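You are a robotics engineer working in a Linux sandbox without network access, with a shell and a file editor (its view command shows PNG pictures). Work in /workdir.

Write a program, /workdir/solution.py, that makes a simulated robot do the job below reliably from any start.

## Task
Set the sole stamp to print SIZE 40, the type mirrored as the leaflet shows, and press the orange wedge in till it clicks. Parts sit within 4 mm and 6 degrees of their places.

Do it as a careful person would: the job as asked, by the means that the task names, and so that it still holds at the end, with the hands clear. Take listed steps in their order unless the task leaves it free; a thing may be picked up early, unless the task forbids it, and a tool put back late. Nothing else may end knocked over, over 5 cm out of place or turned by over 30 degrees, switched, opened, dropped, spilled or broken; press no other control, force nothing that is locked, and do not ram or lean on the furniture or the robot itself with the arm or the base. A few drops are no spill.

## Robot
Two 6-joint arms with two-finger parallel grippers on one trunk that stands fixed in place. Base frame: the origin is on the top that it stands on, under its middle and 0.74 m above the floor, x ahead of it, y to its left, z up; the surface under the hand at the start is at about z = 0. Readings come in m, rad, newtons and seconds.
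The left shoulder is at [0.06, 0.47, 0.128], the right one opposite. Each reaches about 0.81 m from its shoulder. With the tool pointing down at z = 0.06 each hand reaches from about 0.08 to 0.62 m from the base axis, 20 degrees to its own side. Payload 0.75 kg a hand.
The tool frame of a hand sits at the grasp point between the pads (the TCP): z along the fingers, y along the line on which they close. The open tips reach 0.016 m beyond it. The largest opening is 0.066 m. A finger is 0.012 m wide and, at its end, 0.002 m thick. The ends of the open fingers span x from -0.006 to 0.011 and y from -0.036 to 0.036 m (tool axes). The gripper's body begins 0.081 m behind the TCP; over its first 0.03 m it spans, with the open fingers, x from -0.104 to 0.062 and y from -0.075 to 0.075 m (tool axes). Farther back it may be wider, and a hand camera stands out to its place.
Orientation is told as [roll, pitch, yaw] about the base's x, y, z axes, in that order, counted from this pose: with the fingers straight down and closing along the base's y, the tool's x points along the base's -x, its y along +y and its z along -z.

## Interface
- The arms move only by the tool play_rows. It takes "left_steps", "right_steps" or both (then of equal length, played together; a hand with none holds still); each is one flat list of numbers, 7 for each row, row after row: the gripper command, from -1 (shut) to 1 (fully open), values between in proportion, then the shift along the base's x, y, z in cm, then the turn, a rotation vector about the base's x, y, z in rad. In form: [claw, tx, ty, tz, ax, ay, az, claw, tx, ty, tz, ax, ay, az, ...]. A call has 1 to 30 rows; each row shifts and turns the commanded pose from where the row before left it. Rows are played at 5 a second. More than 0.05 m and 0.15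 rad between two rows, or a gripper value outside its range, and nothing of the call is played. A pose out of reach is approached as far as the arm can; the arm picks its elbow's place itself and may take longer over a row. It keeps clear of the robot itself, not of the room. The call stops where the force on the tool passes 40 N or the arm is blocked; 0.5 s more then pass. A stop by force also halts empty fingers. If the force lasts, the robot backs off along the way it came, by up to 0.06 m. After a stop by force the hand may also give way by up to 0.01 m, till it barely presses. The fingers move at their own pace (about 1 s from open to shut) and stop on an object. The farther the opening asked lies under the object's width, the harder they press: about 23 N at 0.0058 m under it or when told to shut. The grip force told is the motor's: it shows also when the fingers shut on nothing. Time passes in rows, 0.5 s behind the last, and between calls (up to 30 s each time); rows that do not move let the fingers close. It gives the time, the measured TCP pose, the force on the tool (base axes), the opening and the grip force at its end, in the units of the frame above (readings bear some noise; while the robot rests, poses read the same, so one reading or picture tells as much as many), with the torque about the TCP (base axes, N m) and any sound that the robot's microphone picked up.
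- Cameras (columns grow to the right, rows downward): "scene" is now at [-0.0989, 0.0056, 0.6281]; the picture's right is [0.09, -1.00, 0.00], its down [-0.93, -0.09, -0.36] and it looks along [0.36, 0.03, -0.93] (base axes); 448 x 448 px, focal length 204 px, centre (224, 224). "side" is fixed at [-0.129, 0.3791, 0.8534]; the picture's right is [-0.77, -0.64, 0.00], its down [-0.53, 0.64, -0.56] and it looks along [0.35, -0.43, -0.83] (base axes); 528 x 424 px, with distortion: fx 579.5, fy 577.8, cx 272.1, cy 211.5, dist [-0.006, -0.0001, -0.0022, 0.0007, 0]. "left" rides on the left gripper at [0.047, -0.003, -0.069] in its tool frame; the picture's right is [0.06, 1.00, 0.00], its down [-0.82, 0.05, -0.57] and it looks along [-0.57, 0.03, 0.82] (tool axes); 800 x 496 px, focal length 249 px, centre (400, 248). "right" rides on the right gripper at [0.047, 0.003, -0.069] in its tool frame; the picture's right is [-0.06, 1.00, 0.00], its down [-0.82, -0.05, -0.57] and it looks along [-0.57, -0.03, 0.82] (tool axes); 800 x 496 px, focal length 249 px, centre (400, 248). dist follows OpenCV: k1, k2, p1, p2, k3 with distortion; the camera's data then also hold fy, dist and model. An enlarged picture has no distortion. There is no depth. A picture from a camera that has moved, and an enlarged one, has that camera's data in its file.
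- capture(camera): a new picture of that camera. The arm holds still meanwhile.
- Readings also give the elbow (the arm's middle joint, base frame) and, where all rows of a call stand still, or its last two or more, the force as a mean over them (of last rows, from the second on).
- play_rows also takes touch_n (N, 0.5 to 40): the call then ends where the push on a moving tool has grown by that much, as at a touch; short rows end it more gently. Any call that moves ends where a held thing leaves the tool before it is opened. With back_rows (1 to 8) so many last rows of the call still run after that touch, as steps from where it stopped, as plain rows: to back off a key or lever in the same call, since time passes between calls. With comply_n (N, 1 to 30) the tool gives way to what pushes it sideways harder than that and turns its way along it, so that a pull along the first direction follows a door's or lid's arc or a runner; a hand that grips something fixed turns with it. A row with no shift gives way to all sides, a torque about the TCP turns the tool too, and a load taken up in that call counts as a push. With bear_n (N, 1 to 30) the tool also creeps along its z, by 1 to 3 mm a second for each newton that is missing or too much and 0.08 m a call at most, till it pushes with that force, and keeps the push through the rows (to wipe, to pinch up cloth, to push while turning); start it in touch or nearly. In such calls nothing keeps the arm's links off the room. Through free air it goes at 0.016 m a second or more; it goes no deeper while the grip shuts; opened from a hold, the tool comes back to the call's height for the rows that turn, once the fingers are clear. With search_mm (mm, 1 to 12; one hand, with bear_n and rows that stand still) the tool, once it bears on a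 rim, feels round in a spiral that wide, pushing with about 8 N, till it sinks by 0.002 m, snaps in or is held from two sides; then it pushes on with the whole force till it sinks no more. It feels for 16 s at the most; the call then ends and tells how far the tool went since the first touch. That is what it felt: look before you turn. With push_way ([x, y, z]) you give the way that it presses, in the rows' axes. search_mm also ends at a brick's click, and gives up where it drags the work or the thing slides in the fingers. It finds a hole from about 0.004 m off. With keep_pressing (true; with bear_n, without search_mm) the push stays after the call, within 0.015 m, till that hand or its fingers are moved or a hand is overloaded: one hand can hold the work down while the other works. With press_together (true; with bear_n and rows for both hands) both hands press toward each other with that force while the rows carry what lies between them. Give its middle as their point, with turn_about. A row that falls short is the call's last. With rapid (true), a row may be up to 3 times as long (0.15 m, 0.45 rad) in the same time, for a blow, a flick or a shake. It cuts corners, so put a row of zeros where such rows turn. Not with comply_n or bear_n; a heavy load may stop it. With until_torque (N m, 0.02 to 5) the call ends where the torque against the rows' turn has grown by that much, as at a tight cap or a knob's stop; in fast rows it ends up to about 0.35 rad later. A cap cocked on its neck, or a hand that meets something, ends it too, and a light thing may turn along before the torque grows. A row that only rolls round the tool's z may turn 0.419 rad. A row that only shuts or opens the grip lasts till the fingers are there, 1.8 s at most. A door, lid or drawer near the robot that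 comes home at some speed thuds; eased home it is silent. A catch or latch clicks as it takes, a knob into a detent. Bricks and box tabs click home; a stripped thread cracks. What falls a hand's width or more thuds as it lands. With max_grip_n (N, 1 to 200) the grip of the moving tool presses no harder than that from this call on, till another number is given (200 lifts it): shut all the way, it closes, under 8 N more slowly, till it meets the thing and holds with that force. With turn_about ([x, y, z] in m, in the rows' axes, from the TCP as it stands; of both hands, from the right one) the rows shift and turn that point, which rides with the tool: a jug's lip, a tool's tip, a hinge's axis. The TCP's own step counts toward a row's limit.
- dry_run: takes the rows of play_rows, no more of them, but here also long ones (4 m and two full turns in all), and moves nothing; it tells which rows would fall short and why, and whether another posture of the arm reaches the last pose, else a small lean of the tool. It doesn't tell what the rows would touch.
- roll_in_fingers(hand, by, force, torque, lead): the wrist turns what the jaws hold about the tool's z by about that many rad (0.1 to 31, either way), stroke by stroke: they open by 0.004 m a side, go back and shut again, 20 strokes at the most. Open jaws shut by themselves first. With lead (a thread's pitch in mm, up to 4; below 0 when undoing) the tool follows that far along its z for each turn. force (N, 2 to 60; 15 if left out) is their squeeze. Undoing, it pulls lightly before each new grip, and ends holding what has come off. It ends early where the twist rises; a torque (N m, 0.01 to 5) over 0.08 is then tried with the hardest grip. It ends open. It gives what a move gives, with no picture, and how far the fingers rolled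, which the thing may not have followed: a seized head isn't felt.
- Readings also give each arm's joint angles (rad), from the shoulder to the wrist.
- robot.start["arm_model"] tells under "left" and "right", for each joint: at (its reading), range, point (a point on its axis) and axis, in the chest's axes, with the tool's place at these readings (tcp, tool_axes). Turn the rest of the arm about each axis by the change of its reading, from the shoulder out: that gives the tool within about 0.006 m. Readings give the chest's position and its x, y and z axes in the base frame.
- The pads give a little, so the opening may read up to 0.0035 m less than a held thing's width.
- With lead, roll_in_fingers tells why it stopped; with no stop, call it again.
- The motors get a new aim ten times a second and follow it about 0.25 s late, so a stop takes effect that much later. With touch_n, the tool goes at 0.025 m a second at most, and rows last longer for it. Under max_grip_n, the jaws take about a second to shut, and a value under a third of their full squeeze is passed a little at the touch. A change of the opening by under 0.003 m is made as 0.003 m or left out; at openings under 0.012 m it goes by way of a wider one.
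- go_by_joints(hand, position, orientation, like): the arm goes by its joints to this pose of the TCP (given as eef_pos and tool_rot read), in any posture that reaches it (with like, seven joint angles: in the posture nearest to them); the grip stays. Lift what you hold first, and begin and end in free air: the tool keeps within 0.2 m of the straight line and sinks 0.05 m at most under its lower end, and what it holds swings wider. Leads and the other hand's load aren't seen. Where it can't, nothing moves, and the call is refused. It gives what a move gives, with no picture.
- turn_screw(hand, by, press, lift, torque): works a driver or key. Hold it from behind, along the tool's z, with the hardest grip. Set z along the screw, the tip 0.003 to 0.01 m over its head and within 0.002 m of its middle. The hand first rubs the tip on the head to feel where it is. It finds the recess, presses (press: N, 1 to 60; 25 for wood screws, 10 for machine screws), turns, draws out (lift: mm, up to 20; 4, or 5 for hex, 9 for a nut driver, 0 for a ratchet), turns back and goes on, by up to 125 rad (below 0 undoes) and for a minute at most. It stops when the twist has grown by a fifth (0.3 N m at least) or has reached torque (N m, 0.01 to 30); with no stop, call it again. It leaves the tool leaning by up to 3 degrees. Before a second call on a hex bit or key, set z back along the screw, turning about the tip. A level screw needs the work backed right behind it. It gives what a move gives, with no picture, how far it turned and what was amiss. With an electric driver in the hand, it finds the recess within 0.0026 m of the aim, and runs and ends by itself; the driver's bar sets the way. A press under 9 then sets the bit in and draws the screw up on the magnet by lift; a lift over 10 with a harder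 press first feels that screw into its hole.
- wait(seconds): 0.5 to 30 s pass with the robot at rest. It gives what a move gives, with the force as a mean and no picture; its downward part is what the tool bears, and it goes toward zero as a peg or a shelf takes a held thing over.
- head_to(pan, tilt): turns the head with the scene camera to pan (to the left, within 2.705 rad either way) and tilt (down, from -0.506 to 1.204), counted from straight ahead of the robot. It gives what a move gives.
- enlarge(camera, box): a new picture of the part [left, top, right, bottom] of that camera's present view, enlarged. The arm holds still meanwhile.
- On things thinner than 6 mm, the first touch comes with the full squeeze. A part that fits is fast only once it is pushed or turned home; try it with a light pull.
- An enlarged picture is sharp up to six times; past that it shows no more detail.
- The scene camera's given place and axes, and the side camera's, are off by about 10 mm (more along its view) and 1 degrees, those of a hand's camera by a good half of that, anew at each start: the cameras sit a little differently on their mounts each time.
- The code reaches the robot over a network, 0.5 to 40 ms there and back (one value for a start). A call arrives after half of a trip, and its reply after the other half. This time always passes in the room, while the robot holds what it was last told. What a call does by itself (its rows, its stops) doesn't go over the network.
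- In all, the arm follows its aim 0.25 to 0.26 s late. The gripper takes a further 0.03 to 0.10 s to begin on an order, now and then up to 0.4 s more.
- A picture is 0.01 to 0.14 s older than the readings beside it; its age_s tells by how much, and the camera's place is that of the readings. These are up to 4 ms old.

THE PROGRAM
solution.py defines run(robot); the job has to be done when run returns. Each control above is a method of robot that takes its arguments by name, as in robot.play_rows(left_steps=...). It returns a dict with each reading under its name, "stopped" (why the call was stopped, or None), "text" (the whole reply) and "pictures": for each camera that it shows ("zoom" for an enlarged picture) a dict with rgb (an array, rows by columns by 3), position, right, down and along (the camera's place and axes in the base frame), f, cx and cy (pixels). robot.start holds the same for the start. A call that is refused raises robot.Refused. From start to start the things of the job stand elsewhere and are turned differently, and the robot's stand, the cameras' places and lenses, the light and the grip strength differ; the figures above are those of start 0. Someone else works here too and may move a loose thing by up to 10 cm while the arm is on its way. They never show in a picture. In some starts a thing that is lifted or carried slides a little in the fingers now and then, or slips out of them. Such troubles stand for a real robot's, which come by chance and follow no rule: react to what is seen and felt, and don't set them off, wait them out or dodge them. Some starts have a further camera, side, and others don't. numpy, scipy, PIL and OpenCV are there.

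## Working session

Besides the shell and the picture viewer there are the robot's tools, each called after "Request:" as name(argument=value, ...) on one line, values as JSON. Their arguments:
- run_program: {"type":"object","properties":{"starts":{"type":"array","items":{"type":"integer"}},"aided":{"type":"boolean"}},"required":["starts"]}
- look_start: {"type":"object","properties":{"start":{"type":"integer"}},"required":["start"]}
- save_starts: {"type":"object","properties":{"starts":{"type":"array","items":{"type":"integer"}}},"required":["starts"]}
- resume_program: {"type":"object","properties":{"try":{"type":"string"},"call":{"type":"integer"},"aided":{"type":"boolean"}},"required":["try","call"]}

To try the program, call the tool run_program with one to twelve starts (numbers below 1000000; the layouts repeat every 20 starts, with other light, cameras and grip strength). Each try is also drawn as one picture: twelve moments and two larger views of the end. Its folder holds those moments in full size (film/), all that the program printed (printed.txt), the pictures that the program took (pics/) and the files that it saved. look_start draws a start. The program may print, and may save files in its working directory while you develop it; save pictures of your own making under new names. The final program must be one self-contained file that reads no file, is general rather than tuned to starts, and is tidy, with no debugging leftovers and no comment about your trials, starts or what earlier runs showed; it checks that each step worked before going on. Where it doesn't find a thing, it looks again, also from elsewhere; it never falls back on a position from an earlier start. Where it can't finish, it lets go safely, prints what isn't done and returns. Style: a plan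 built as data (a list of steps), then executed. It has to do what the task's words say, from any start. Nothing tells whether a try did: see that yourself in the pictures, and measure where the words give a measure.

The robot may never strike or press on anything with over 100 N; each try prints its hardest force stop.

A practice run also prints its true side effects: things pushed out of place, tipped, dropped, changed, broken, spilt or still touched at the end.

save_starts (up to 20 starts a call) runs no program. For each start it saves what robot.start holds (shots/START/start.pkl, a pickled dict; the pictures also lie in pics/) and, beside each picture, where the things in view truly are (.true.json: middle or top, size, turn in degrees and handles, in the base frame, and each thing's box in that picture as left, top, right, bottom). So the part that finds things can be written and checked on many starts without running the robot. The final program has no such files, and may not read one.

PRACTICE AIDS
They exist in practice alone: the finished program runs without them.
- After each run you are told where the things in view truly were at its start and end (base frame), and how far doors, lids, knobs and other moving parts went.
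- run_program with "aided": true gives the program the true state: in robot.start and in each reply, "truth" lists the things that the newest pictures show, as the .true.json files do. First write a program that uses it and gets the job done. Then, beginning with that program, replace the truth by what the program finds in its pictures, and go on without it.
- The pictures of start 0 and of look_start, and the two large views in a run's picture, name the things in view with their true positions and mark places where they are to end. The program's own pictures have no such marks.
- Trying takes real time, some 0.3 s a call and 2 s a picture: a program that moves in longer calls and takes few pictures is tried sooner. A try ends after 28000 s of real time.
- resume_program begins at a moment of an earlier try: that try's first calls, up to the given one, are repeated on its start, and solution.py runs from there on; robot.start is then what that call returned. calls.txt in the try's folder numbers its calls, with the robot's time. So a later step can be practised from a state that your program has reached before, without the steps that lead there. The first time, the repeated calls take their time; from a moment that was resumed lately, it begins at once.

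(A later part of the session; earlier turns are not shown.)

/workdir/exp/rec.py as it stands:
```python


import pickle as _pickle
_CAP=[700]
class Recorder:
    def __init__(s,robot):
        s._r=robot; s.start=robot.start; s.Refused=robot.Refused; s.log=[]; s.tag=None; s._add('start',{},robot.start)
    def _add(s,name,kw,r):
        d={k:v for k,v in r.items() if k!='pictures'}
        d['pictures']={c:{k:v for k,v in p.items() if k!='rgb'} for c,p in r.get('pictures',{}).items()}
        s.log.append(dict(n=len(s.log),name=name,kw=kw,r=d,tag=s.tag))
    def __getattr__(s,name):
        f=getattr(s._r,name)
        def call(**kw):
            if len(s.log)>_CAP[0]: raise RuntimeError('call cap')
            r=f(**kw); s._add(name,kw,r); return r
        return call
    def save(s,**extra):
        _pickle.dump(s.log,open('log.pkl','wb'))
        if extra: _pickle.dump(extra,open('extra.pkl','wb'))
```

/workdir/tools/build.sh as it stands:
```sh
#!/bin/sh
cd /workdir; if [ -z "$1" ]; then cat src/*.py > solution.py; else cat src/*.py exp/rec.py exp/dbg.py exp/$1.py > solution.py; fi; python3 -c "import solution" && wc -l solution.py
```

```bash
cd /workdir && cp -r src src_bak11 && sed -i 's/_CAP=\[700\]/_CAP=[620]/' exp/rec.py && tools/build.sh e6 && awk 'length>118{print FILENAME": "FNR}' src/*.py
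```

```text
2539 solution.py
```

Request:
run_program(starts=[124,125,126,127,128,129,130,131,132,133,134,137])

```text
start 124: the program ran to its end; ended at 608 s after 261 calls; force stops 0; side effects: none; picture: runs/039_start124/film.png
truly, at the start (base frame, m): type holder middle [0.317, -0.005, 0.014], turned 122.0 degrees; letter z type middle [0.452, -0.222, 0.009], turned 61.0 degrees; letter s type middle [0.416, -0.153, 0.021], turned -64.0 degrees; letter e type middle [0.302, -0.332, 0.007], turned -170.0 degrees; letter i type middle [0.286, -0.142, 0.021], turned -130.0 degrees; figure four type middle [0.305, 0.22, 0.021], turned -90.0 degrees; figure nought type middle [0.264, 0.21, 0.021], turned 61.0 degrees; type spacer middle [0.375, 0.34, 0.012], turned -44.0 degrees; lock wedge middle [0.239, 0.255, 0.012], turned -180.0 degrees; figure seven type middle [0.377, 0.22, 0.021], turned -90.0 degrees; figure three type middle [0.305, 0.274, 0.021], turned -90.0 degrees; figure board middle [0.335, 0.22, 0.004], turned -90.0 degrees; letter r type middle [0.377, -0.22, 0.021], turned -90.0 degrees; letter l type middle [0.305, -0.22, 0.021], turned -90.0 degrees; letter board middle [0.335, -0.22, 0.004], turned -90.0 degrees; stamp leaflet middle [0.591, 0.059, 0.133], turned -79.0 degrees
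truly, at the end (base frame, m): type holder middle [0.317, -0.005, 0.014], turned 122.0 degrees; letter z type middle [0.327, 0.009, 0.029], turned 122.0 degrees; letter s type middle [0.312, 0.032, 0.029], turned -58.0 degrees; letter e type middle [0.335, -0.005, 0.029], turned 122.0 degrees; letter i type middle [0.319, 0.02, 0.029], turned -58.0 degrees; figure four type middle [0.348, -0.027, 0.029], turned 122.0 degrees; figure nought type middle [0.358, -0.042, 0.029], turned 122.0 degrees; type spacer middle [0.341, -0.015, 0.028], turned -58.0 degrees; lock wedge middle [0.303, 0.048, 0.033], turned -58.0 degrees; figure three type middle [0.305, 0.274, 0.021], turned -90.0 degrees; letter l type middle [0.305, -0.22, 0.021], turned -90.0 degrees; letter board middle [0.335, -0.22, 0.004], turned -90.0 degrees; figure board middle [0.335, 0.22, 0.004], turned -90.0 degrees; letter r type middle [0.377, -0.22, 0.021], turned -90.0 degrees; figure seven type middle [0.377, 0.22, 0.021], turned -90.0 degrees; folded blue t-shirt middle [0.305, 0.788, 0.037], turned -89.0 degrees
Trouble: the E is not where it was
Done: the type is set and the wedge has clicked in.
cpu 86

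start 125: the program ran to its end; ended at 659 s after 274 calls; force stops 0; side effects: none; picture: runs/039_start125/film.png
truly, at the start (base frame, m): type holder middle [0.237, 0.006, 0.014], turned 151.0 degrees; letter z type middle [0.228, -0.187, 0.021], turned -95.0 degrees; letter s type middle [0.279, -0.297, 0.021], turned 172.0 degrees; letter e type middle [0.319, -0.201, 0.021], turned 80.0 degrees; letter i type middle [0.159, -0.18, 0.021], turned 123.0 degrees; figure four type middle [0.262, 0.348, 0.013], turned 169.0 degrees; figure nought type middle [0.307, 0.277, 0.021], turned -51.0 degrees; type spacer middle [0.171, 0.334, 0.005], turned 124.0 degrees; lock wedge middle [0.151, 0.217, 0.016], turned -152.0 degrees; letter r type middle [0.277, -0.22, 0.021], turned -90.0 degrees; stamp leaflet middle [0.476, 0.106, 0.133], turned -85.0 degrees; figure seven type middle [0.277, 0.22, 0.021], turned -90.0 degrees; letter l type middle [0.205, -0.22, 0.021], turned -90.0 degrees; letter board middle [0.235, -0.22, 0.004], turned -90.0 degrees; figure board middle [0.235, 0.22, 0.004], turned -90.0 degrees; figure three type middle [0.205, 0.274, 0.021], turned -90.0 degrees
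truly, at the end (base frame, m): type holder middle [0.237, 0.006, 0.014], turned 151.0 degrees; letter z type middle [0.239, 0.021, 0.029], turned -28.0 degrees; letter s type middle [0.214, 0.035, 0.029], turned 151.0 degrees; letter e type middle [0.253, 0.015, 0.029], turned 152.0 degrees; letter i type middle [0.226, 0.028, 0.029], turned 152.0 degrees; figure four type middle [0.276, 0.002, 0.029], turned 151.0 degrees; figure nought type middle [0.291, -0.007, 0.029], turned -29.0 degrees; type spacer middle [0.263, 0.008, 0.028], turned 152.0 degrees; lock wedge middle [0.199, 0.044, 0.033], turned -29.0 degrees; figure three type middle [0.205, 0.274, 0.021], turned -90.0 degrees; letter l type middle [0.205, -0.22, 0.021], turned -90.0 degrees; figure seven type middle [0.277, 0.22, 0.021], turned -90.0 degrees; letter r type middle [0.277, -0.22, 0.021], turned -90.0 degrees; figure board middle [0.235, 0.22, 0.004], turned -90.0 degrees; letter board middle [0.235, -0.22, 0.004], turned -90.0 degrees; folded blue t-shirt middle [0.205, 0.788, 0.037], turned -89.0 degrees
Done: the type is set and the wedge has clicked in.
cpu 102

start 126: the program ran to its end; ended at 640 s after 286 calls; force stops 0; side effects: none; picture: runs/039_start126/film.png
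truly, at the start (base frame, m): type holder middle [0.288, 0.008, 0.014], turned 84.0 degrees; letter z type middle [0.224, -0.147, 0.009], turned 2.0 degrees; letter s type middle [0.419, -0.254, 0.021], turned 34.0 degrees; letter e type middle [0.402, -0.3, 0.021], turned 148.0 degrees; letter i type middle [0.341, -0.164, 0.021], turned -93.0 degrees; figure four type middle [0.357, 0.336, 0.01], turned 144.0 degrees; figure nought type middle [0.417, 0.214, 0.021], turned 142.0 degrees; type spacer middle [0.369, 0.356, 0.012], turned 100.0 degrees; lock wedge middle [0.27, 0.205, 0.016], turned 177.0 degrees; letter l type middle [0.305, -0.22, 0.021], turned -90.0 degrees; letter r type middle [0.377, -0.22, 0.021], turned -90.0 degrees; letter board middle [0.335, -0.22, 0.004], turned -90.0 degrees; figure seven type middle [0.377, 0.22, 0.021], turned -90.0 degrees; figure board middle [0.335, 0.22, 0.004], turned -90.0 degrees; figure three type middle [0.305, 0.274, 0.021], turned -90.0 degrees; stamp leaflet middle [0.609, 0.026, 0.133], turned -88.0 degrees
truly, at the end (base frame, m): type holder middle [0.288, 0.008, 0.014], turned 84.0 degrees; letter z type middle [0.304, 0.013, 0.029], turned 84.0 degrees; letter s type middle [0.306, 0.04, 0.029], turned -96.0 degrees; letter e type middle [0.303, -0.003, 0.029], turned 84.0 degrees; letter i type middle [0.305, 0.027, 0.029], turned -96.0 degrees; figure four type middle [0.3, -0.029, 0.029], turned 84.0 degrees; figure nought type middle [0.298, -0.046, 0.029], turned -96.0 degrees; type spacer middle [0.301, -0.015, 0.028], turned 84.0 degrees; lock wedge middle [0.308, 0.058, 0.033], turned -96.0 degrees; figure three type middle [0.305, 0.274, 0.021], turned -90.0 degrees; letter l type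 middle [0.305, -0.22, 0.021], turned -90.0 degrees; letter board middle [0.335, -0.22, 0.004], turned -90.0 degrees; figure board middle [0.335, 0.22, 0.004], turned -90.0 degrees; letter r type middle [0.377, -0.22, 0.021], turned -90.0 degrees; figure seven type middle [0.377, 0.22, 0.021], turned -90.0 degrees; folded blue t-shirt middle [0.305, 0.788, 0.037], turned -89.0 degrees
Done: the type is set and the wedge has clicked in.
cpu 88

start 127: the program ran to its end; ended at 875 s after 337 calls; force stops 0; side effects: none; picture: runs/039_start127/film.png
truly, at the start (base frame, m): type holder middle [0.334, 0.092, 0.014], turned 178.0 degrees; letter z type middle [0.273, -0.21, 0.021], turned 1.0 degrees; letter s type middle [0.447, -0.18, 0.008], turned -27.0 degrees; letter e type middle [0.258, -0.251, 0.021], turned -101.0 degrees; letter i type middle [0.381, -0.048, 0.006], turned -3.0 degrees; figure four type middle [0.262, 0.338, 0.021], turned 13.0 degrees; figure nought type middle [0.29, 0.199, 0.021], turned -22.0 degrees; type spacer middle [0.374, 0.391, 0.012], turned 13.0 degrees; lock wedge middle [0.335, 0.208, 0.016], turned 146.0 degrees; figure seven type middle [0.377, 0.27, 0.021], turned -90.0 degrees; letter l type middle [0.305, -0.17, 0.021], turned -90.0 degrees; letter r type middle [0.377, -0.17, 0.021], turned -90.0 degrees; letter board middle [0.335, -0.17, 0.004], turned -90.0 degrees; figure board middle [0.335, 0.27, 0.004], turned -90.0 degrees; figure three type middle [0.305, 0.324, 0.021], turned -90.0 degrees; stamp leaflet middle [0.602, 0.039, 0.133], turned -93.0 degrees
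truly, at the end (base frame, m): type holder middle [0.334, 0.092, 0.014], turned 178.0 degrees; letter z type middle [0.328, 0.107, 0.029], turned -2.0 degrees; letter s type middle [0.299, 0.108, 0.029], turned 178.0 degrees; letter e type middle [0.343, 0.107, 0.029], turned 178.0 degrees; letter i type middle [0.314, 0.108, 0.029], turned -2.0 degrees; figure four type middle [0.37, 0.106, 0.029], turned 178.0 degrees; figure nought type middle [0.387, 0.105, 0.029], turned -2.0 degrees; type spacer middle [0.355, 0.107, 0.028], turned 178.0 degrees; lock wedge middle [0.282, 0.109, 0.033], turned 179.0 degrees; figure three type middle [0.305, 0.324, 0.021], turned -90.0 degrees; figure board middle [0.335, 0.27, 0.004], turned -90.0 degrees; figure seven type middle [0.377, 0.27, 0.021], turned -90.0 degrees; letter l type middle [0.305, -0.17, 0.021], turned -90.0 degrees; letter board middle [0.335, -0.17, 0.004], turned -90.0 degrees; letter r type middle [0.377, -0.17, 0.021], turned -90.0 degrees
Trouble: the left arm stopped: stopped in row 8 (left hand): the held thing left the tool; the commanded pose is now the measured one
Trouble: the Z is not where it was
Done: the type is set and the wedge has clicked in.
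cpu 118

start 128: the program ran to its end; ended at 679 s after 290 calls; force stops 0; side effects: none; picture: runs/039_start128/film.png
truly, at the start (base frame, m): type holder middle [0.361, 0.042, 0.014], turned 109.0 degrees; letter z type middle [0.414, -0.163, 0.021], turned 179.0 degrees; letter s type middle [0.33, -0.093, 0.021], turned 59.0 degrees; letter e type middle [0.257, -0.259, 0.021], turned -92.0 degrees; letter i type middle [0.346, -0.217, 0.021], turned 58.0 degrees; figure four type middle [0.305, 0.27, 0.021], turned -90.0 degrees; figure nought type middle [0.218, 0.287, 0.011], turned 86.0 degrees; type spacer middle [0.361, 0.395, 0.012], turned -77.0 degrees; lock wedge middle [0.332, 0.214, 0.016], turned -139.0 degrees; figure seven type middle [0.377, 0.27, 0.021], turned -90.0 degrees; letter l type middle [0.305, -0.17, 0.021], turned -90.0 degrees; letter r type middle [0.377, -0.17, 0.021], turned -90.0 degrees; letter board middle [0.335, -0.17, 0.004], turned -90.0 degrees; figure board middle [0.335, 0.27, 0.004], turned -90.0 degrees; figure three type middle [0.305, 0.324, 0.021], turned -90.0 degrees; stamp leaflet middle [0.601, 0.088, 0.133], turned -90.0 degrees
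truly, at the end (base frame, m): type holder middle [0.361, 0.042, 0.014], turned 109.0 degrees; letter z type middle [0.373, 0.053, 0.029], turned -71.0 degrees; letter s type middle [0.365, 0.079, 0.029], turned 109.0 degrees; letter e type middle [0.378, 0.038, 0.029], turned 109.0 degrees; letter i type middle [0.369, 0.066, 0.029], turned 109.0 degrees; figure four type middle [0.387, 0.013, 0.029], turned 109.0 degrees; figure nought type middle [0.393, -0.003, 0.029], turned -71.0 degrees; type spacer middle [0.382, 0.027, 0.028], turned -71.0 degrees; lock wedge middle [0.359, 0.096, 0.033], turned -71.0 degrees; figure three type middle [0.305, 0.324, 0.021], turned -90.0 degrees; figure board middle [0.335, 0.27, 0.004], turned -90.0 degrees; figure seven type middle [0.377, 0.27, 0.021], turned -90.0 degrees; letter l type middle [0.305, -0.17, 0.021], turned -90.0 degrees; letter board middle [0.335, -0.17, 0.004], turned -90.0 degrees; letter r type middle [0.377, -0.17, 0.021], turned -90.0 degrees
Trouble: the fingers met something on their way down to the I
Done: the type is set and the wedge has clicked in.
cpu 92

start 129: the program ran to its end; ended at 855 s after 362 calls; force stops 0; side effects: none; picture: runs/039_start129/film.png
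truly, at the start (base frame, m): type holder middle [0.351, -0.049, 0.014], turned -172.0 degrees; letter z type middle [0.319, -0.387, 0.009], turned -10.0 degrees; letter s type middle [0.407, -0.329, 0.021], turned -53.0 degrees; letter e type middle [0.447, -0.272, 0.007], turned 171.0 degrees; letter i type middle [0.364, -0.184, 0.021], turned 171.0 degrees; figure four type middle [0.303, 0.293, 0.01], turned 20.0 degrees; figure nought type middle [0.388, 0.052, 0.011], turned -166.0 degrees; type spacer middle [0.329, 0.299, 0.012], turned -39.0 degrees; lock wedge middle [0.266, 0.131, 0.016], turned -85.0 degrees; figure seven type middle [0.377, 0.17, 0.021], turned -90.0 degrees; figure board middle [0.335, 0.17, 0.004], turned -90.0 degrees; figure three type middle [0.305, 0.224, 0.021], turned -90.0 degrees; stamp leaflet middle [0.588, 0.018, 0.133], turned -84.0 degrees; letter l type middle [0.305, -0.27, 0.021], turned -90.0 degrees; letter r type middle [0.377, -0.27, 0.021], turned -90.0 degrees; letter board middle [0.335, -0.27, 0.004], turned -90.0 degrees
truly, at the end (base frame, m): type holder middle [0.351, -0.049, 0.014], turned -172.0 degrees; letter z type middle [0.343, -0.035, 0.029], turned 8.0 degrees; letter s type middle [0.314, -0.038, 0.029], turned 9.0 degrees; letter e type middle [0.358, -0.033, 0.029], turned -172.0 degrees; letter i type middle [0.329, -0.036, 0.029], turned 8.0 degrees; figure four type middle [0.384, -0.029, 0.029], turned -172.0 degrees; figure nought type middle [0.401, -0.027, 0.029], turned -172.0 degrees; type spacer middle [0.37, -0.031, 0.028], turned 8.0 degrees; lock wedge middle [0.297, -0.041, 0.033], turned 8.0 degrees; letter l type middle [0.305, -0.27, 0.021], turned -90.0 degrees; letter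 board middle [0.335, -0.27, 0.004], turned -90.0 degrees; letter r type middle [0.377, -0.27, 0.021], turned -90.0 degrees; figure three type middle [0.305, 0.224, 0.021], turned -90.0 degrees; figure board middle [0.335, 0.17, 0.004], turned -90.0 degrees; figure seven type middle [0.377, 0.17, 0.021], turned -90.0 degrees; folded blue t-shirt middle [0.304, 0.738, 0.037], turned -89.0 degrees
Done: the type is set and the wedge has clicked in.
cpu 101

start 130: the program ran to its end; ended at 742 s after 311 calls; force stops 0; side effects: none; picture: runs/039_start130/film.png
truly, at the start (base frame, m): type holder middle [0.264, 0.0, 0.014], turned -83.0 degrees; letter z type middle [0.225, -0.337, 0.009], turned 43.0 degrees; letter s type middle [0.228, -0.262, 0.021], turned -108.0 degrees; letter e type middle [0.118, -0.197, 0.007], turned -7.0 degrees; letter i type middle [0.187, -0.098, 0.006], turned -83.0 degrees; figure four type middle [0.254, 0.346, 0.013], turned -133.0 degrees; figure nought type middle [0.306, 0.298, 0.021], turned 88.0 degrees; type spacer middle [0.263, 0.298, 0.02], turned 68.0 degrees; lock wedge middle [0.165, 0.135, 0.016], turned -38.0 degrees; figure seven type middle [0.277, 0.22, 0.021], turned -90.0 degrees; stamp leaflet middle [0.469, -0.016, 0.133], turned -88.0 degrees; letter r type middle [0.277, -0.22, 0.021], turned -90.0 degrees; figure board middle [0.235, 0.22, 0.004], turned -90.0 degrees; figure three type middle [0.205, 0.274, 0.021], turned -90.0 degrees; letter l type middle [0.205, -0.22, 0.021], turned -90.0 degrees; letter board middle [0.235, -0.22, 0.004], turned -90.0 degrees
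truly, at the end (base frame, m): type holder middle [0.264, 0.0, 0.014], turned -83.0 degrees; letter z type middle [0.25, -0.008, 0.029], turned 97.0 degrees; letter s type middle [0.253, -0.036, 0.029], turned 97.0 degrees; letter e type middle [0.248, 0.008, 0.029], turned -83.0 degrees; letter i type middle [0.251, -0.022, 0.029], turned -82.0 degrees; figure four type middle [0.244, 0.034, 0.029], turned -83.0 degrees; figure nought type middle [0.243, 0.051, 0.029], turned -83.0 degrees; type spacer middle [0.246, 0.019, 0.028], turned -83.0 degrees; lock wedge middle [0.255, -0.053, 0.033], turned 96.0 degrees; figure three type middle [0.205, 0.274, 0.021], turned -90.0 degrees; letter l type middle [0.205, -0.22, 0.021], turned -90.0 degrees; letter r type middle [0.277, -0.22, 0.021], turned -90.0 degrees; figure seven type middle [0.277, 0.22, 0.021], turned -90.0 degrees; letter board middle [0.235, -0.22, 0.004], turned -90.0 degrees; figure board middle [0.235, 0.22, 0.004], turned -90.0 degrees; folded blue t-shirt middle [0.204, 0.788, 0.037], turned -89.0 degrees
Trouble: the right arm stopped: stopped in row 8 (right hand): the held thing left the tool; the commanded pose is now the measured one
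Done: the type is set and the wedge has clicked in.
cpu 104

start 131: the program ran to its end; ended at 860 s after 363 calls; force stops 0; side effects: none; picture: runs/039_start131/film.png
truly, at the start (base frame, m): type holder middle [0.21, -0.039, 0.014], turned 65.0 degrees; letter z type middle [0.192, -0.152, 0.011], turned -9.0 degrees; letter s type middle [0.316, -0.3, 0.021], turned 124.0 degrees; letter e type middle [0.217, -0.375, 0.011], turned -82.0 degrees; letter i type middle [0.117, -0.254, 0.011], turned 84.0 degrees; figure four type middle [0.211, 0.284, 0.011], turned -177.0 degrees; figure nought type middle [0.171, 0.168, 0.021], turned -70.0 degrees; type spacer middle [0.23, 0.189, 0.02], turned 95.0 degrees; lock wedge middle [0.332, 0.069, 0.011], turned -34.0 degrees; stamp leaflet middle [0.468, -0.058, 0.133], turned -93.0 degrees; figure seven type middle [0.277, 0.17, 0.021], turned -90.0 degrees; letter r type middle [0.277, -0.27, 0.021], turned -90.0 degrees; figure board middle [0.235, 0.17, 0.004], turned -90.0 degrees; letter board middle [0.235, -0.27, 0.004], turned -90.0 degrees; letter l type middle [0.205, -0.27, 0.021], turned -90.0 degrees; figure three type middle [0.205, 0.224, 0.021], turned -90.0 degrees
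truly, at the end (base frame, m): type holder middle [0.21, -0.039, 0.014], turned 65.0 degrees; letter z type middle [0.227, -0.04, 0.029], turned -115.0 degrees; letter s type middle [0.239, -0.013, 0.029], turned 65.0 degrees; letter e type middle [0.22, -0.054, 0.029], turned 65.0 degrees; letter i type middle [0.232, -0.027, 0.029], turned -115.0 degrees; figure four type middle [0.209, -0.078, 0.029], turned 65.0 degrees; figure nought type middle [0.202, -0.094, 0.029], turned -115.0 degrees; type spacer middle [0.215, -0.065, 0.028], turned 65.0 degrees; lock wedge middle [0.246, 0.002, 0.033], turned -115.0 degrees; letter l type middle [0.205, -0.27, 0.021], turned -90.0 degrees; letter r type middle [0.277, -0.27, 0.021], turned -90.0 degrees; letter board middle [0.235, -0.27, 0.004], turned -90.0 degrees; figure three type middle [0.205, 0.224, 0.021], turned -90.0 degrees; figure seven type middle [0.277, 0.17, 0.021], turned -90.0 degrees; figure board middle [0.235, 0.17, 0.004], turned -90.0 degrees; folded blue t-shirt middle [0.205, 0.738, 0.037], turned -89.0 degrees
Trouble: the right arm stopped: stopped in row 7 (right hand): the held thing left the tool; the commanded pose is now the measured one
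Done: the type is set and the wedge has clicked in.
cpu 125

start 132: the program ran to its end; ended at 796 s after 334 calls; force stops 0; side effects: none; picture: runs/039_start132/film.png
truly, at the start (base frame, m): type holder middle [0.147, -0.002, 0.014], turned 104.0 degrees; letter z type middle [0.189, -0.327, 0.009], turned 54.0 degrees; letter s type middle [0.251, -0.308, 0.021], turned 150.0 degrees; letter e type middle [0.194, -0.137, 0.021], turned 42.0 degrees; letter i type middle [0.09, -0.101, 0.006], turned -54.0 degrees; figure four type middle [0.193, 0.361, 0.013], turned 88.0 degrees; figure nought type middle [0.07, 0.16, 0.008], turned 115.0 degrees; type spacer middle [0.195, 0.334, 0.005], turned 169.0 degrees; lock wedge middle [0.265, 0.117, 0.012], turned -90.0 degrees; stamp leaflet middle [0.414, 0.0, 0.133], turned -95.0 degrees; letter r type middle [0.227, -0.22, 0.021], turned -90.0 degrees; letter board middle [0.185, -0.22, 0.004], turned -90.0 degrees; letter l type middle [0.155, -0.22, 0.021], turned -90.0 degrees; figure seven type middle [0.227, 0.22, 0.021], turned -90.0 degrees; figure board middle [0.185, 0.22, 0.004], turned -90.0 degrees; figure three type middle [0.155, 0.274, 0.021], turned -90.0 degrees
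truly, at the end (base frame, m): type holder middle [0.147, -0.002, 0.014], turned 104.0 degrees; letter z type middle [0.16, 0.008, 0.029], turned 104.0 degrees; letter s type middle [0.153, 0.035, 0.029], turned 105.0 degrees; letter e type middle [0.163, -0.007, 0.029], turned 104.0 degrees; letter i type middle [0.156, 0.021, 0.029], turned 105.0 degrees; figure four type middle [0.17, -0.033, 0.029], turned 104.0 degrees; figure nought type middle [0.174, -0.049, 0.029], turned 104.0 degrees; type spacer middle [0.167, -0.019, 0.028], turned 104.0 degrees; lock wedge middle [0.148, 0.053, 0.033], turned -75.0 degrees; figure three type middle [0.155, 0.274, 0.021], turned -90.0 degrees; figure seven type middle [0.227, 0.22, 0.021], turned -90.0 degrees; letter r type middle [0.227, -0.22, 0.021], turned -90.0 degrees; letter l type middle [0.155, -0.22, 0.021], turned -90.0 degrees; figure board middle [0.185, 0.22, 0.004], turned -90.0 degrees; letter board middle [0.185, -0.22, 0.004], turned -90.0 degrees; folded blue t-shirt middle [0.154, 0.788, 0.037], turned -89.0 degrees
Done: the type is set and the wedge has clicked in.
cpu 111

start 133: the program ran to its end; ended at 864 s after 353 calls; force stops 0; side effects: none; picture: runs/039_start133/film.png
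truly, at the start (base frame, m): type holder middle [0.296, 0.066, 0.014], turned 27.0 degrees; letter z type middle [0.325, -0.256, 0.021], turned 94.0 degrees; letter s type middle [0.302, -0.055, 0.008], turned -79.0 degrees; letter e type middle [0.227, -0.06, 0.007], turned -58.0 degrees; letter i type middle [0.382, -0.217, 0.013], turned 173.0 degrees; figure four type middle [0.221, 0.3, 0.021], turned -178.0 degrees; figure nought type middle [0.225, 0.181, 0.021], turned 38.0 degrees; type spacer middle [0.228, 0.394, 0.005], turned 79.0 degrees; lock wedge middle [0.31, 0.187, 0.016], turned -145.0 degrees; letter r type middle [0.327, -0.17, 0.021], turned -90.0 degrees; letter l type middle [0.255, -0.17, 0.021], turned -90.0 degrees; letter board middle [0.285, -0.17, 0.004], turned -90.0 degrees; stamp leaflet middle [0.523, 0.162, 0.133], turned -92.0 degrees; figure seven type middle [0.327, 0.27, 0.021], turned -90.0 degrees; figure board middle [0.285, 0.27, 0.004], turned -90.0 degrees; figure three type middle [0.255, 0.324, 0.021], turned -90.0 degrees
truly, at the end (base frame, m): type holder middle [0.296, 0.066, 0.014], turned 27.0 degrees; letter z type middle [0.308, 0.055, 0.029], turned 27.0 degrees; letter s type middle [0.333, 0.068, 0.029], turned -153.0 degrees; letter e type middle [0.294, 0.048, 0.029], turned 27.0 degrees; letter i type middle [0.32, 0.061, 0.029], turned 27.0 degrees; figure four type middle [0.27, 0.036, 0.029], turned 27.0 degrees; figure nought type middle [0.255, 0.029, 0.029], turned 27.0 degrees; type spacer middle [0.283, 0.042, 0.028], turned 27.0 degrees; lock wedge middle [0.349, 0.076, 0.033], turned -153.0 degrees; figure three type middle [0.255, 0.324, 0.021], turned -90.0 degrees; figure seven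 type middle [0.327, 0.27, 0.021], turned -90.0 degrees; figure board middle [0.285, 0.27, 0.004], turned -90.0 degrees; letter l type middle [0.255, -0.17, 0.021], turned -90.0 degrees; letter r type middle [0.327, -0.17, 0.021], turned -90.0 degrees; letter board middle [0.285, -0.17, 0.004], turned -90.0 degrees; stamp leaflet middle [0.523, 0.162, 0.133], turned -92.0 degrees
Trouble: the left arm stopped: stopped in row 7 (left hand): the held thing left the tool; the commanded pose is now the measured one
Done: the type is set and the wedge has clicked in.
cpu 122

start 134: the program ran to its end; ended at 783 s after 315 calls; force stops 0; side effects: none; picture: runs/039_start134/film.png
truly, at the start (base frame, m): type holder middle [0.369, 0.01, 0.014], turned -97.0 degrees; letter z type middle [0.266, -0.243, 0.021], turned -30.0 degrees; letter s type middle [0.409, -0.162, 0.021], turned 77.0 degrees; letter e type middle [0.38, -0.105, 0.007], turned -119.0 degrees; letter i type middle [0.262, -0.171, 0.021], turned 105.0 degrees; figure four type middle [0.324, 0.337, 0.011], turned -179.0 degrees; figure nought type middle [0.414, 0.289, 0.021], turned -47.0 degrees; type spacer middle [0.294, 0.325, 0.005], turned 95.0 degrees; lock wedge middle [0.326, 0.138, 0.016], turned -72.0 degrees; figure seven type middle [0.377, 0.22, 0.021], turned -90.0 degrees; figure three type middle [0.305, 0.274, 0.021], turned -90.0 degrees; figure board middle [0.335, 0.22, 0.004], turned -90.0 degrees; letter l type middle [0.305, -0.22, 0.021], turned -90.0 degrees; letter r type middle [0.377, -0.22, 0.021], turned -90.0 degrees; letter board middle [0.335, -0.22, 0.004], turned -90.0 degrees; stamp leaflet middle [0.597, 0.032, 0.133], turned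 -82.0 degrees
truly, at the end (base frame, m): type holder middle [0.369, 0.01, 0.014], turned -97.0 degrees; letter z type middle [0.354, 0.006, 0.029], turned 83.0 degrees; letter s type middle [0.35, -0.021, 0.029], turned -98.0 degrees; letter e type middle [0.355, 0.021, 0.029], turned -97.0 degrees; letter i type middle [0.352, -0.008, 0.029], turned -97.0 degrees; figure four type middle [0.359, 0.048, 0.029], turned -97.0 degrees; figure nought type middle [0.361, 0.065, 0.029], turned 83.0 degrees; type spacer middle [0.357, 0.033, 0.028], turned -97.0 degrees; lock wedge middle [0.348, -0.04, 0.033], turned 82.0 degrees; figure three type middle [0.305, 0.274, 0.021], turned -90.0 degrees; letter l type middle [0.305, -0.22, 0.021], turned -90.0 degrees; letter board middle [0.335, -0.22, 0.004], turned -90.0 degrees; letter r type middle [0.377, -0.22, 0.021], turned -90.0 degrees; figure board middle [0.335, 0.22, 0.004], turned -90.0 degrees; figure seven type middle [0.377, 0.22, 0.021], turned -90.0 degrees; folded blue t-shirt middle [0.304, 0.788, 0.037], turned -89.0 degrees
Done: the type is set and the wedge has clicked in.
cpu 95

start 137: the program ran to its end; ended at 727 s after 292 calls; force stops 0; side effects: none; picture: runs/039_start137/film.png
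truly, at the start (base frame, m): type holder middle [0.378, -0.008, 0.014], turned -107.0 degrees; letter z type middle [0.346, -0.267, 0.021], turned -79.0 degrees; letter s type middle [0.265, -0.111, 0.008], turned -26.0 degrees; letter e type middle [0.377, -0.166, 0.021], turned -90.0 degrees; letter i type middle [0.438, -0.202, 0.006], turned 77.0 degrees; figure four type middle [0.362, 0.345, 0.013], turned 121.0 degrees; figure nought type middle [0.337, 0.162, 0.021], turned -81.0 degrees; type spacer middle [0.351, 0.299, 0.02], turned 155.0 degrees; lock wedge middle [0.42, 0.3, 0.016], turned 1.0 degrees; letter l type middle [0.305, -0.22, 0.021], turned -90.0 degrees; letter r type middle [0.377, -0.22, 0.021], turned -90.0 degrees; letter board middle [0.335, -0.22, 0.004], turned -90.0 degrees; figure three type middle [0.305, 0.274, 0.021], turned -90.0 degrees; figure seven type middle [0.377, 0.22, 0.021], turned -90.0 degrees; stamp leaflet middle [0.596, -0.031, 0.133], turned -86.0 degrees; figure board middle [0.335, 0.22, 0.004], turned -90.0 degrees
truly, at the end (base frame, m): type holder middle [0.378, -0.008, 0.014], turned -107.0 degrees; letter z type middle [0.362, -0.009, 0.029], turned 74.0 degrees; letter s type middle [0.354, -0.036, 0.029], turned 74.0 degrees; letter e type middle [0.367, 0.005, 0.029], turned -106.0 degrees; letter i type middle [0.358, -0.023, 0.029], turned 74.0 degrees; figure four type middle [0.374, 0.031, 0.029], turned -107.0 degrees; figure nought type middle [0.379, 0.047, 0.029], turned 73.0 degrees; type spacer middle [0.37, 0.017, 0.028], turned 74.0 degrees; lock wedge middle [0.349, -0.053, 0.033], turned -108.0 degrees; figure three type middle [0.305, 0.274, 0.021], turned -90.0 degrees; letter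 l type middle [0.305, -0.22, 0.021], turned -90.0 degrees; figure board middle [0.335, 0.22, 0.004], turned -90.0 degrees; letter board middle [0.335, -0.22, 0.004], turned -90.0 degrees; figure seven type middle [0.377, 0.22, 0.021], turned -90.0 degrees; letter r type middle [0.377, -0.22, 0.021], turned -90.0 degrees; folded blue t-shirt middle [0.304, 0.788, 0.037], turned -89.0 degrees
Trouble: the 0 is not where it was
Done: the type is set and the wedge has clicked in.
cpu 96
```

```bash
cd /workdir; grep -B8 -A22 "TROUBLE" runs/039_start128/trace.txt | grep -v "holder moved" | cut -c1-200
```

```text
[192]   contact glide miss [ 0.5  0.9  0.6  1.1 -1.1  0.3] F [1.3 0.1 4.4]
[193]   gap 25.1 asked 25 force 0.1
[194] PLAN I left slot pitch 0 tip [3. 0. 3.] open 36 cost 0.6
[198] examined I [308.1 -46.   13. ] up[0 0 1] lean0.0 hd59.1 I:z+1=0.78 7:z+1=0.08 7:z+1=0.02 moved [-0.4  1.1  0.  -0.   0.   5.1]  
[198]   kept S moved [-0.7  0.7 -0.   0.   0.  -0.3]  
[200]   settled [-0.8  0.7 -1.1 -0.5  6.8  0.5]
[201]   contact glide miss [  0.9  -1.7   6.2 -10.9  -1.3   2.2] F [0.2 1.6 2.3]
[203]   settled [  1.9  -2.2   5.7 -10.4  -4.9   0.4]
[203] TROUBLE the fingers met something on their way down to the I
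[203] LETGO None
[207] PLAN I left slot pitch 10 tip [2. 0. 3.] open 36 cost 1.4
[210] examined I [308.7 -46.2  13. ] up[0 0 1] lean0.0 hd59.2 I:z+1=0.75 7:z+1=0.12 7:z+1=0.10 moved [ 0.7 -0.3 -0.   0.  -0.   1.5]  
[210]   kept S moved [ 0.7 -0.5  0.  -0.  -0.  11.2]  
[211]   settled [ 0.3  0.6 -0.8 -4.2 -2.8 -3.1]
[212]   contact glide miss [ 0.6  0.   0.9  0.4  0.3 -1. ] F [-1.2  2.4  2.2]
[212]   settled [ 0.6  0.   0.9  0.4  0.3 -1. ]
[213]   gap 20.9 asked 0 force 26.5
[216]   load [ -0.1   0.2   1.1 -13.4  10.7  -7.5] gap 20.9  score 0.46
[218]   settled [-0.3 -0.6  1.4 -2.9 -1.8 -3.7]
[219]   load [-0.  -0.1  0.   4.8  0.2 -1.1] gap 20.9  score 0.59
[219]   settled [-0.3 -0.2  1.5 -4.1 -0.8 -3.1]
[220]   contact glide miss [ 0.3  0.1  1.2 -1.3  4.4  1.2] F [0.3 1.9 2.1]
[220]   settled [ 0.3  0.1  1.2 -1.3  4.4  1.2]
[221]   contact glide miss [-0.2  1.8  0.9  4.8  4.6  0.6] F [-7.1  9.5 -0.3]
[222]   contact glide miss [ 0.1 -0.5 -0.5 -0.4  0.7  1.6] F [ 7.1 -7.2 -1.3]
[223]   gap 31.9 asked 32 force 0.0
[225]   kept I moved [-0.4  0.3  0.1  4.4  1.4 -1.4]  inholder [0.7 0.3 1.1] up[0 0 1] lean0.3 hd-0.1
[225]   kept E moved [-0.1 -0.3 -0.   1.4 -0.2 -5.7]  inholder [-0.2  0.3  1. ] up[0 0 1] lean0.3 hd-0.2
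```

```bash
cd /workdir && cat > tools/ends.py <<'E'
import sys,glob,numpy as np,cv2
from PIL import Image
ims=[]
for r in sorted(glob.glob('/workdir/runs/%s_*'%sys.argv[1])):
    f=sorted(glob.glob(r+'/pics/*zoom*.png'),key=lambda f:int(f.split('/')[-1].split('_')[0]))[-1]
    im=cv2.resize(np.array(Image.open(f).convert('RGB')),(480,298),interpolation=cv2.INTER_AREA)
    cv2.putText(im,r[-3:],(4,18),0,0.6,(255,0,255),2); ims.append(im)
while len(ims)%3: ims.append(0*ims[0])
Image.fromarray(np.vstack([np.hstack(ims[i:i+3]) for i in range(0,len(ims),3)])).save('/tmp/a.png')
E
python3 tools/ends.py 039
```

```text
(no output)
```

View /tmp/a.png

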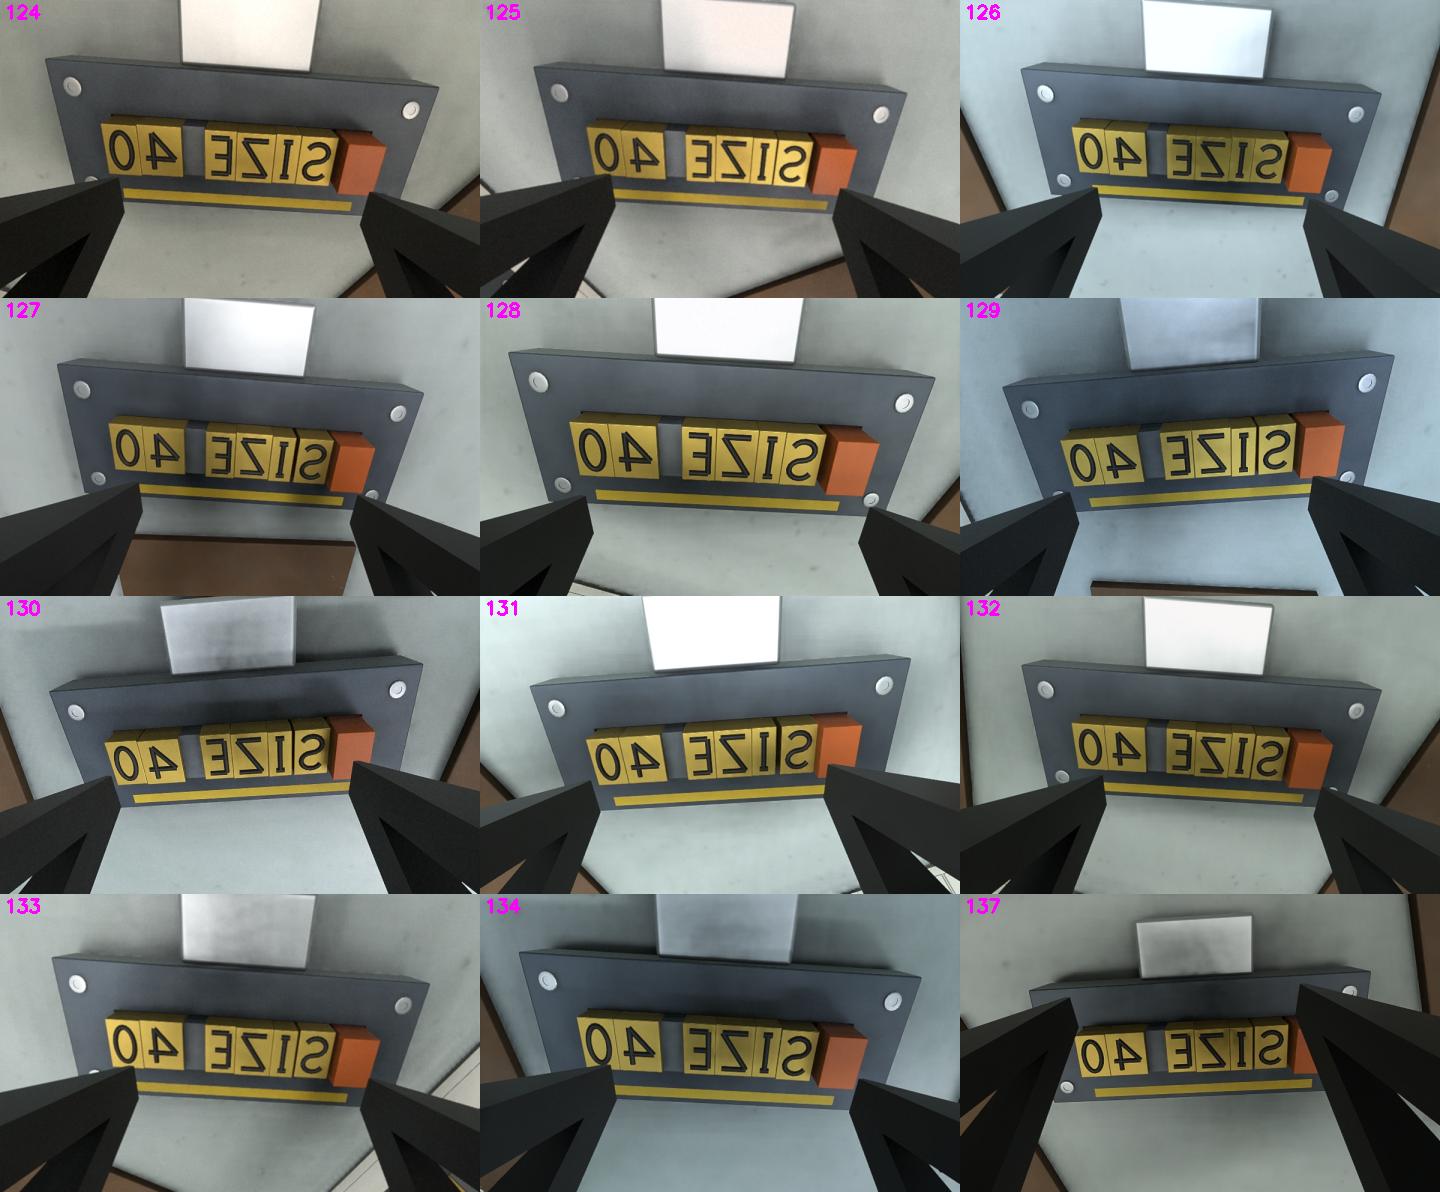

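```bash
cd /workdir && ls runs | head -8; ls runs/001*/pics | head -30; ls *.png 2>/dev/null
```

```text
002_start0
003_start0
004_start0
005_start0
005_start5
006_start0
006_start1
006_start11ls: cannot access 'runs/001*/pics': No such file or directory
```

```bash
cd /workdir && ls runs/002_start0/pics runs/003_start0/pics | head -60; cat tools/mont.py
```

```text
runs/002_start0/pics:
000_left.json
000_left.png
000_right.json
000_right.png
000_scene.json
000_scene.png
000_side.json
000_side.png
004_scene.json
004_scene.png
005_zoom.json
005_zoom.png
006_zoom.json
006_zoom.png
007_zoom.json
007_zoom.png
008_zoom.json
008_zoom.png
009_zoom.json
009_zoom.png
011_right.json
011_right.png
012_zoom.json
012_zoom.png

runs/003_start0/pics:
000_left.json
000_left.png
000_right.json
000_right.png
000_scene.json
000_scene.png
000_side.json
000_side.png
003_right.json
003_right.png
004_zoom.json
004_zoom.png
005_zoom.json
005_zoom.png
008_right.json
008_right.png
009_zoom.json
009_zoom.png
011_right.json
011_right.png
012_zoom.json
012_zoom.png
015_right.json
015_right.png
016_zoom.json
016_zoom.png
018_right.json
018_right.png
019_zoom.json
019_zoom.png
021_right.json
021_right.png
022_zoom.json
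import sys
from PIL import Image, ImageDraw
def mont(fs,out,cols=2,scale=1.0):
    ims=[Image.open(f).convert('RGB') for f in fs]
    ims=[i.resize((int(i.width*scale),int(i.height*scale)),Image.LANCZOS) if scale!=1 else i for i in ims]
    w=max(i.width for i in ims); h=max(i.height for i in ims)
    W=Image.new('RGB',(w*cols,h*((len(ims)+cols-1)//cols)))
    for k,i in enumerate(ims):
        ImageDraw.Draw(i).text((3,3),fs[k].split('/')[-1],fill=(255,0,255))
        W.paste(i,((k%cols)*w,(k//cols)*h))
    W.save(out)
if __name__=='__main__':
    mont(sys.argv[4:],sys.argv[1],int(sys.argv[2]),float(sys.argv[3]))
```

```bash
cd /workdir && python3 tools/mont.py /tmp/a.png 2 1.0 runs/002_start0/pics/005_zoom.png runs/002_start0/pics/012_zoom.png runs/002_start0/pics/006_zoom.png runs/002_start0/pics/007_zoom.png
```

```text
(no output)
```

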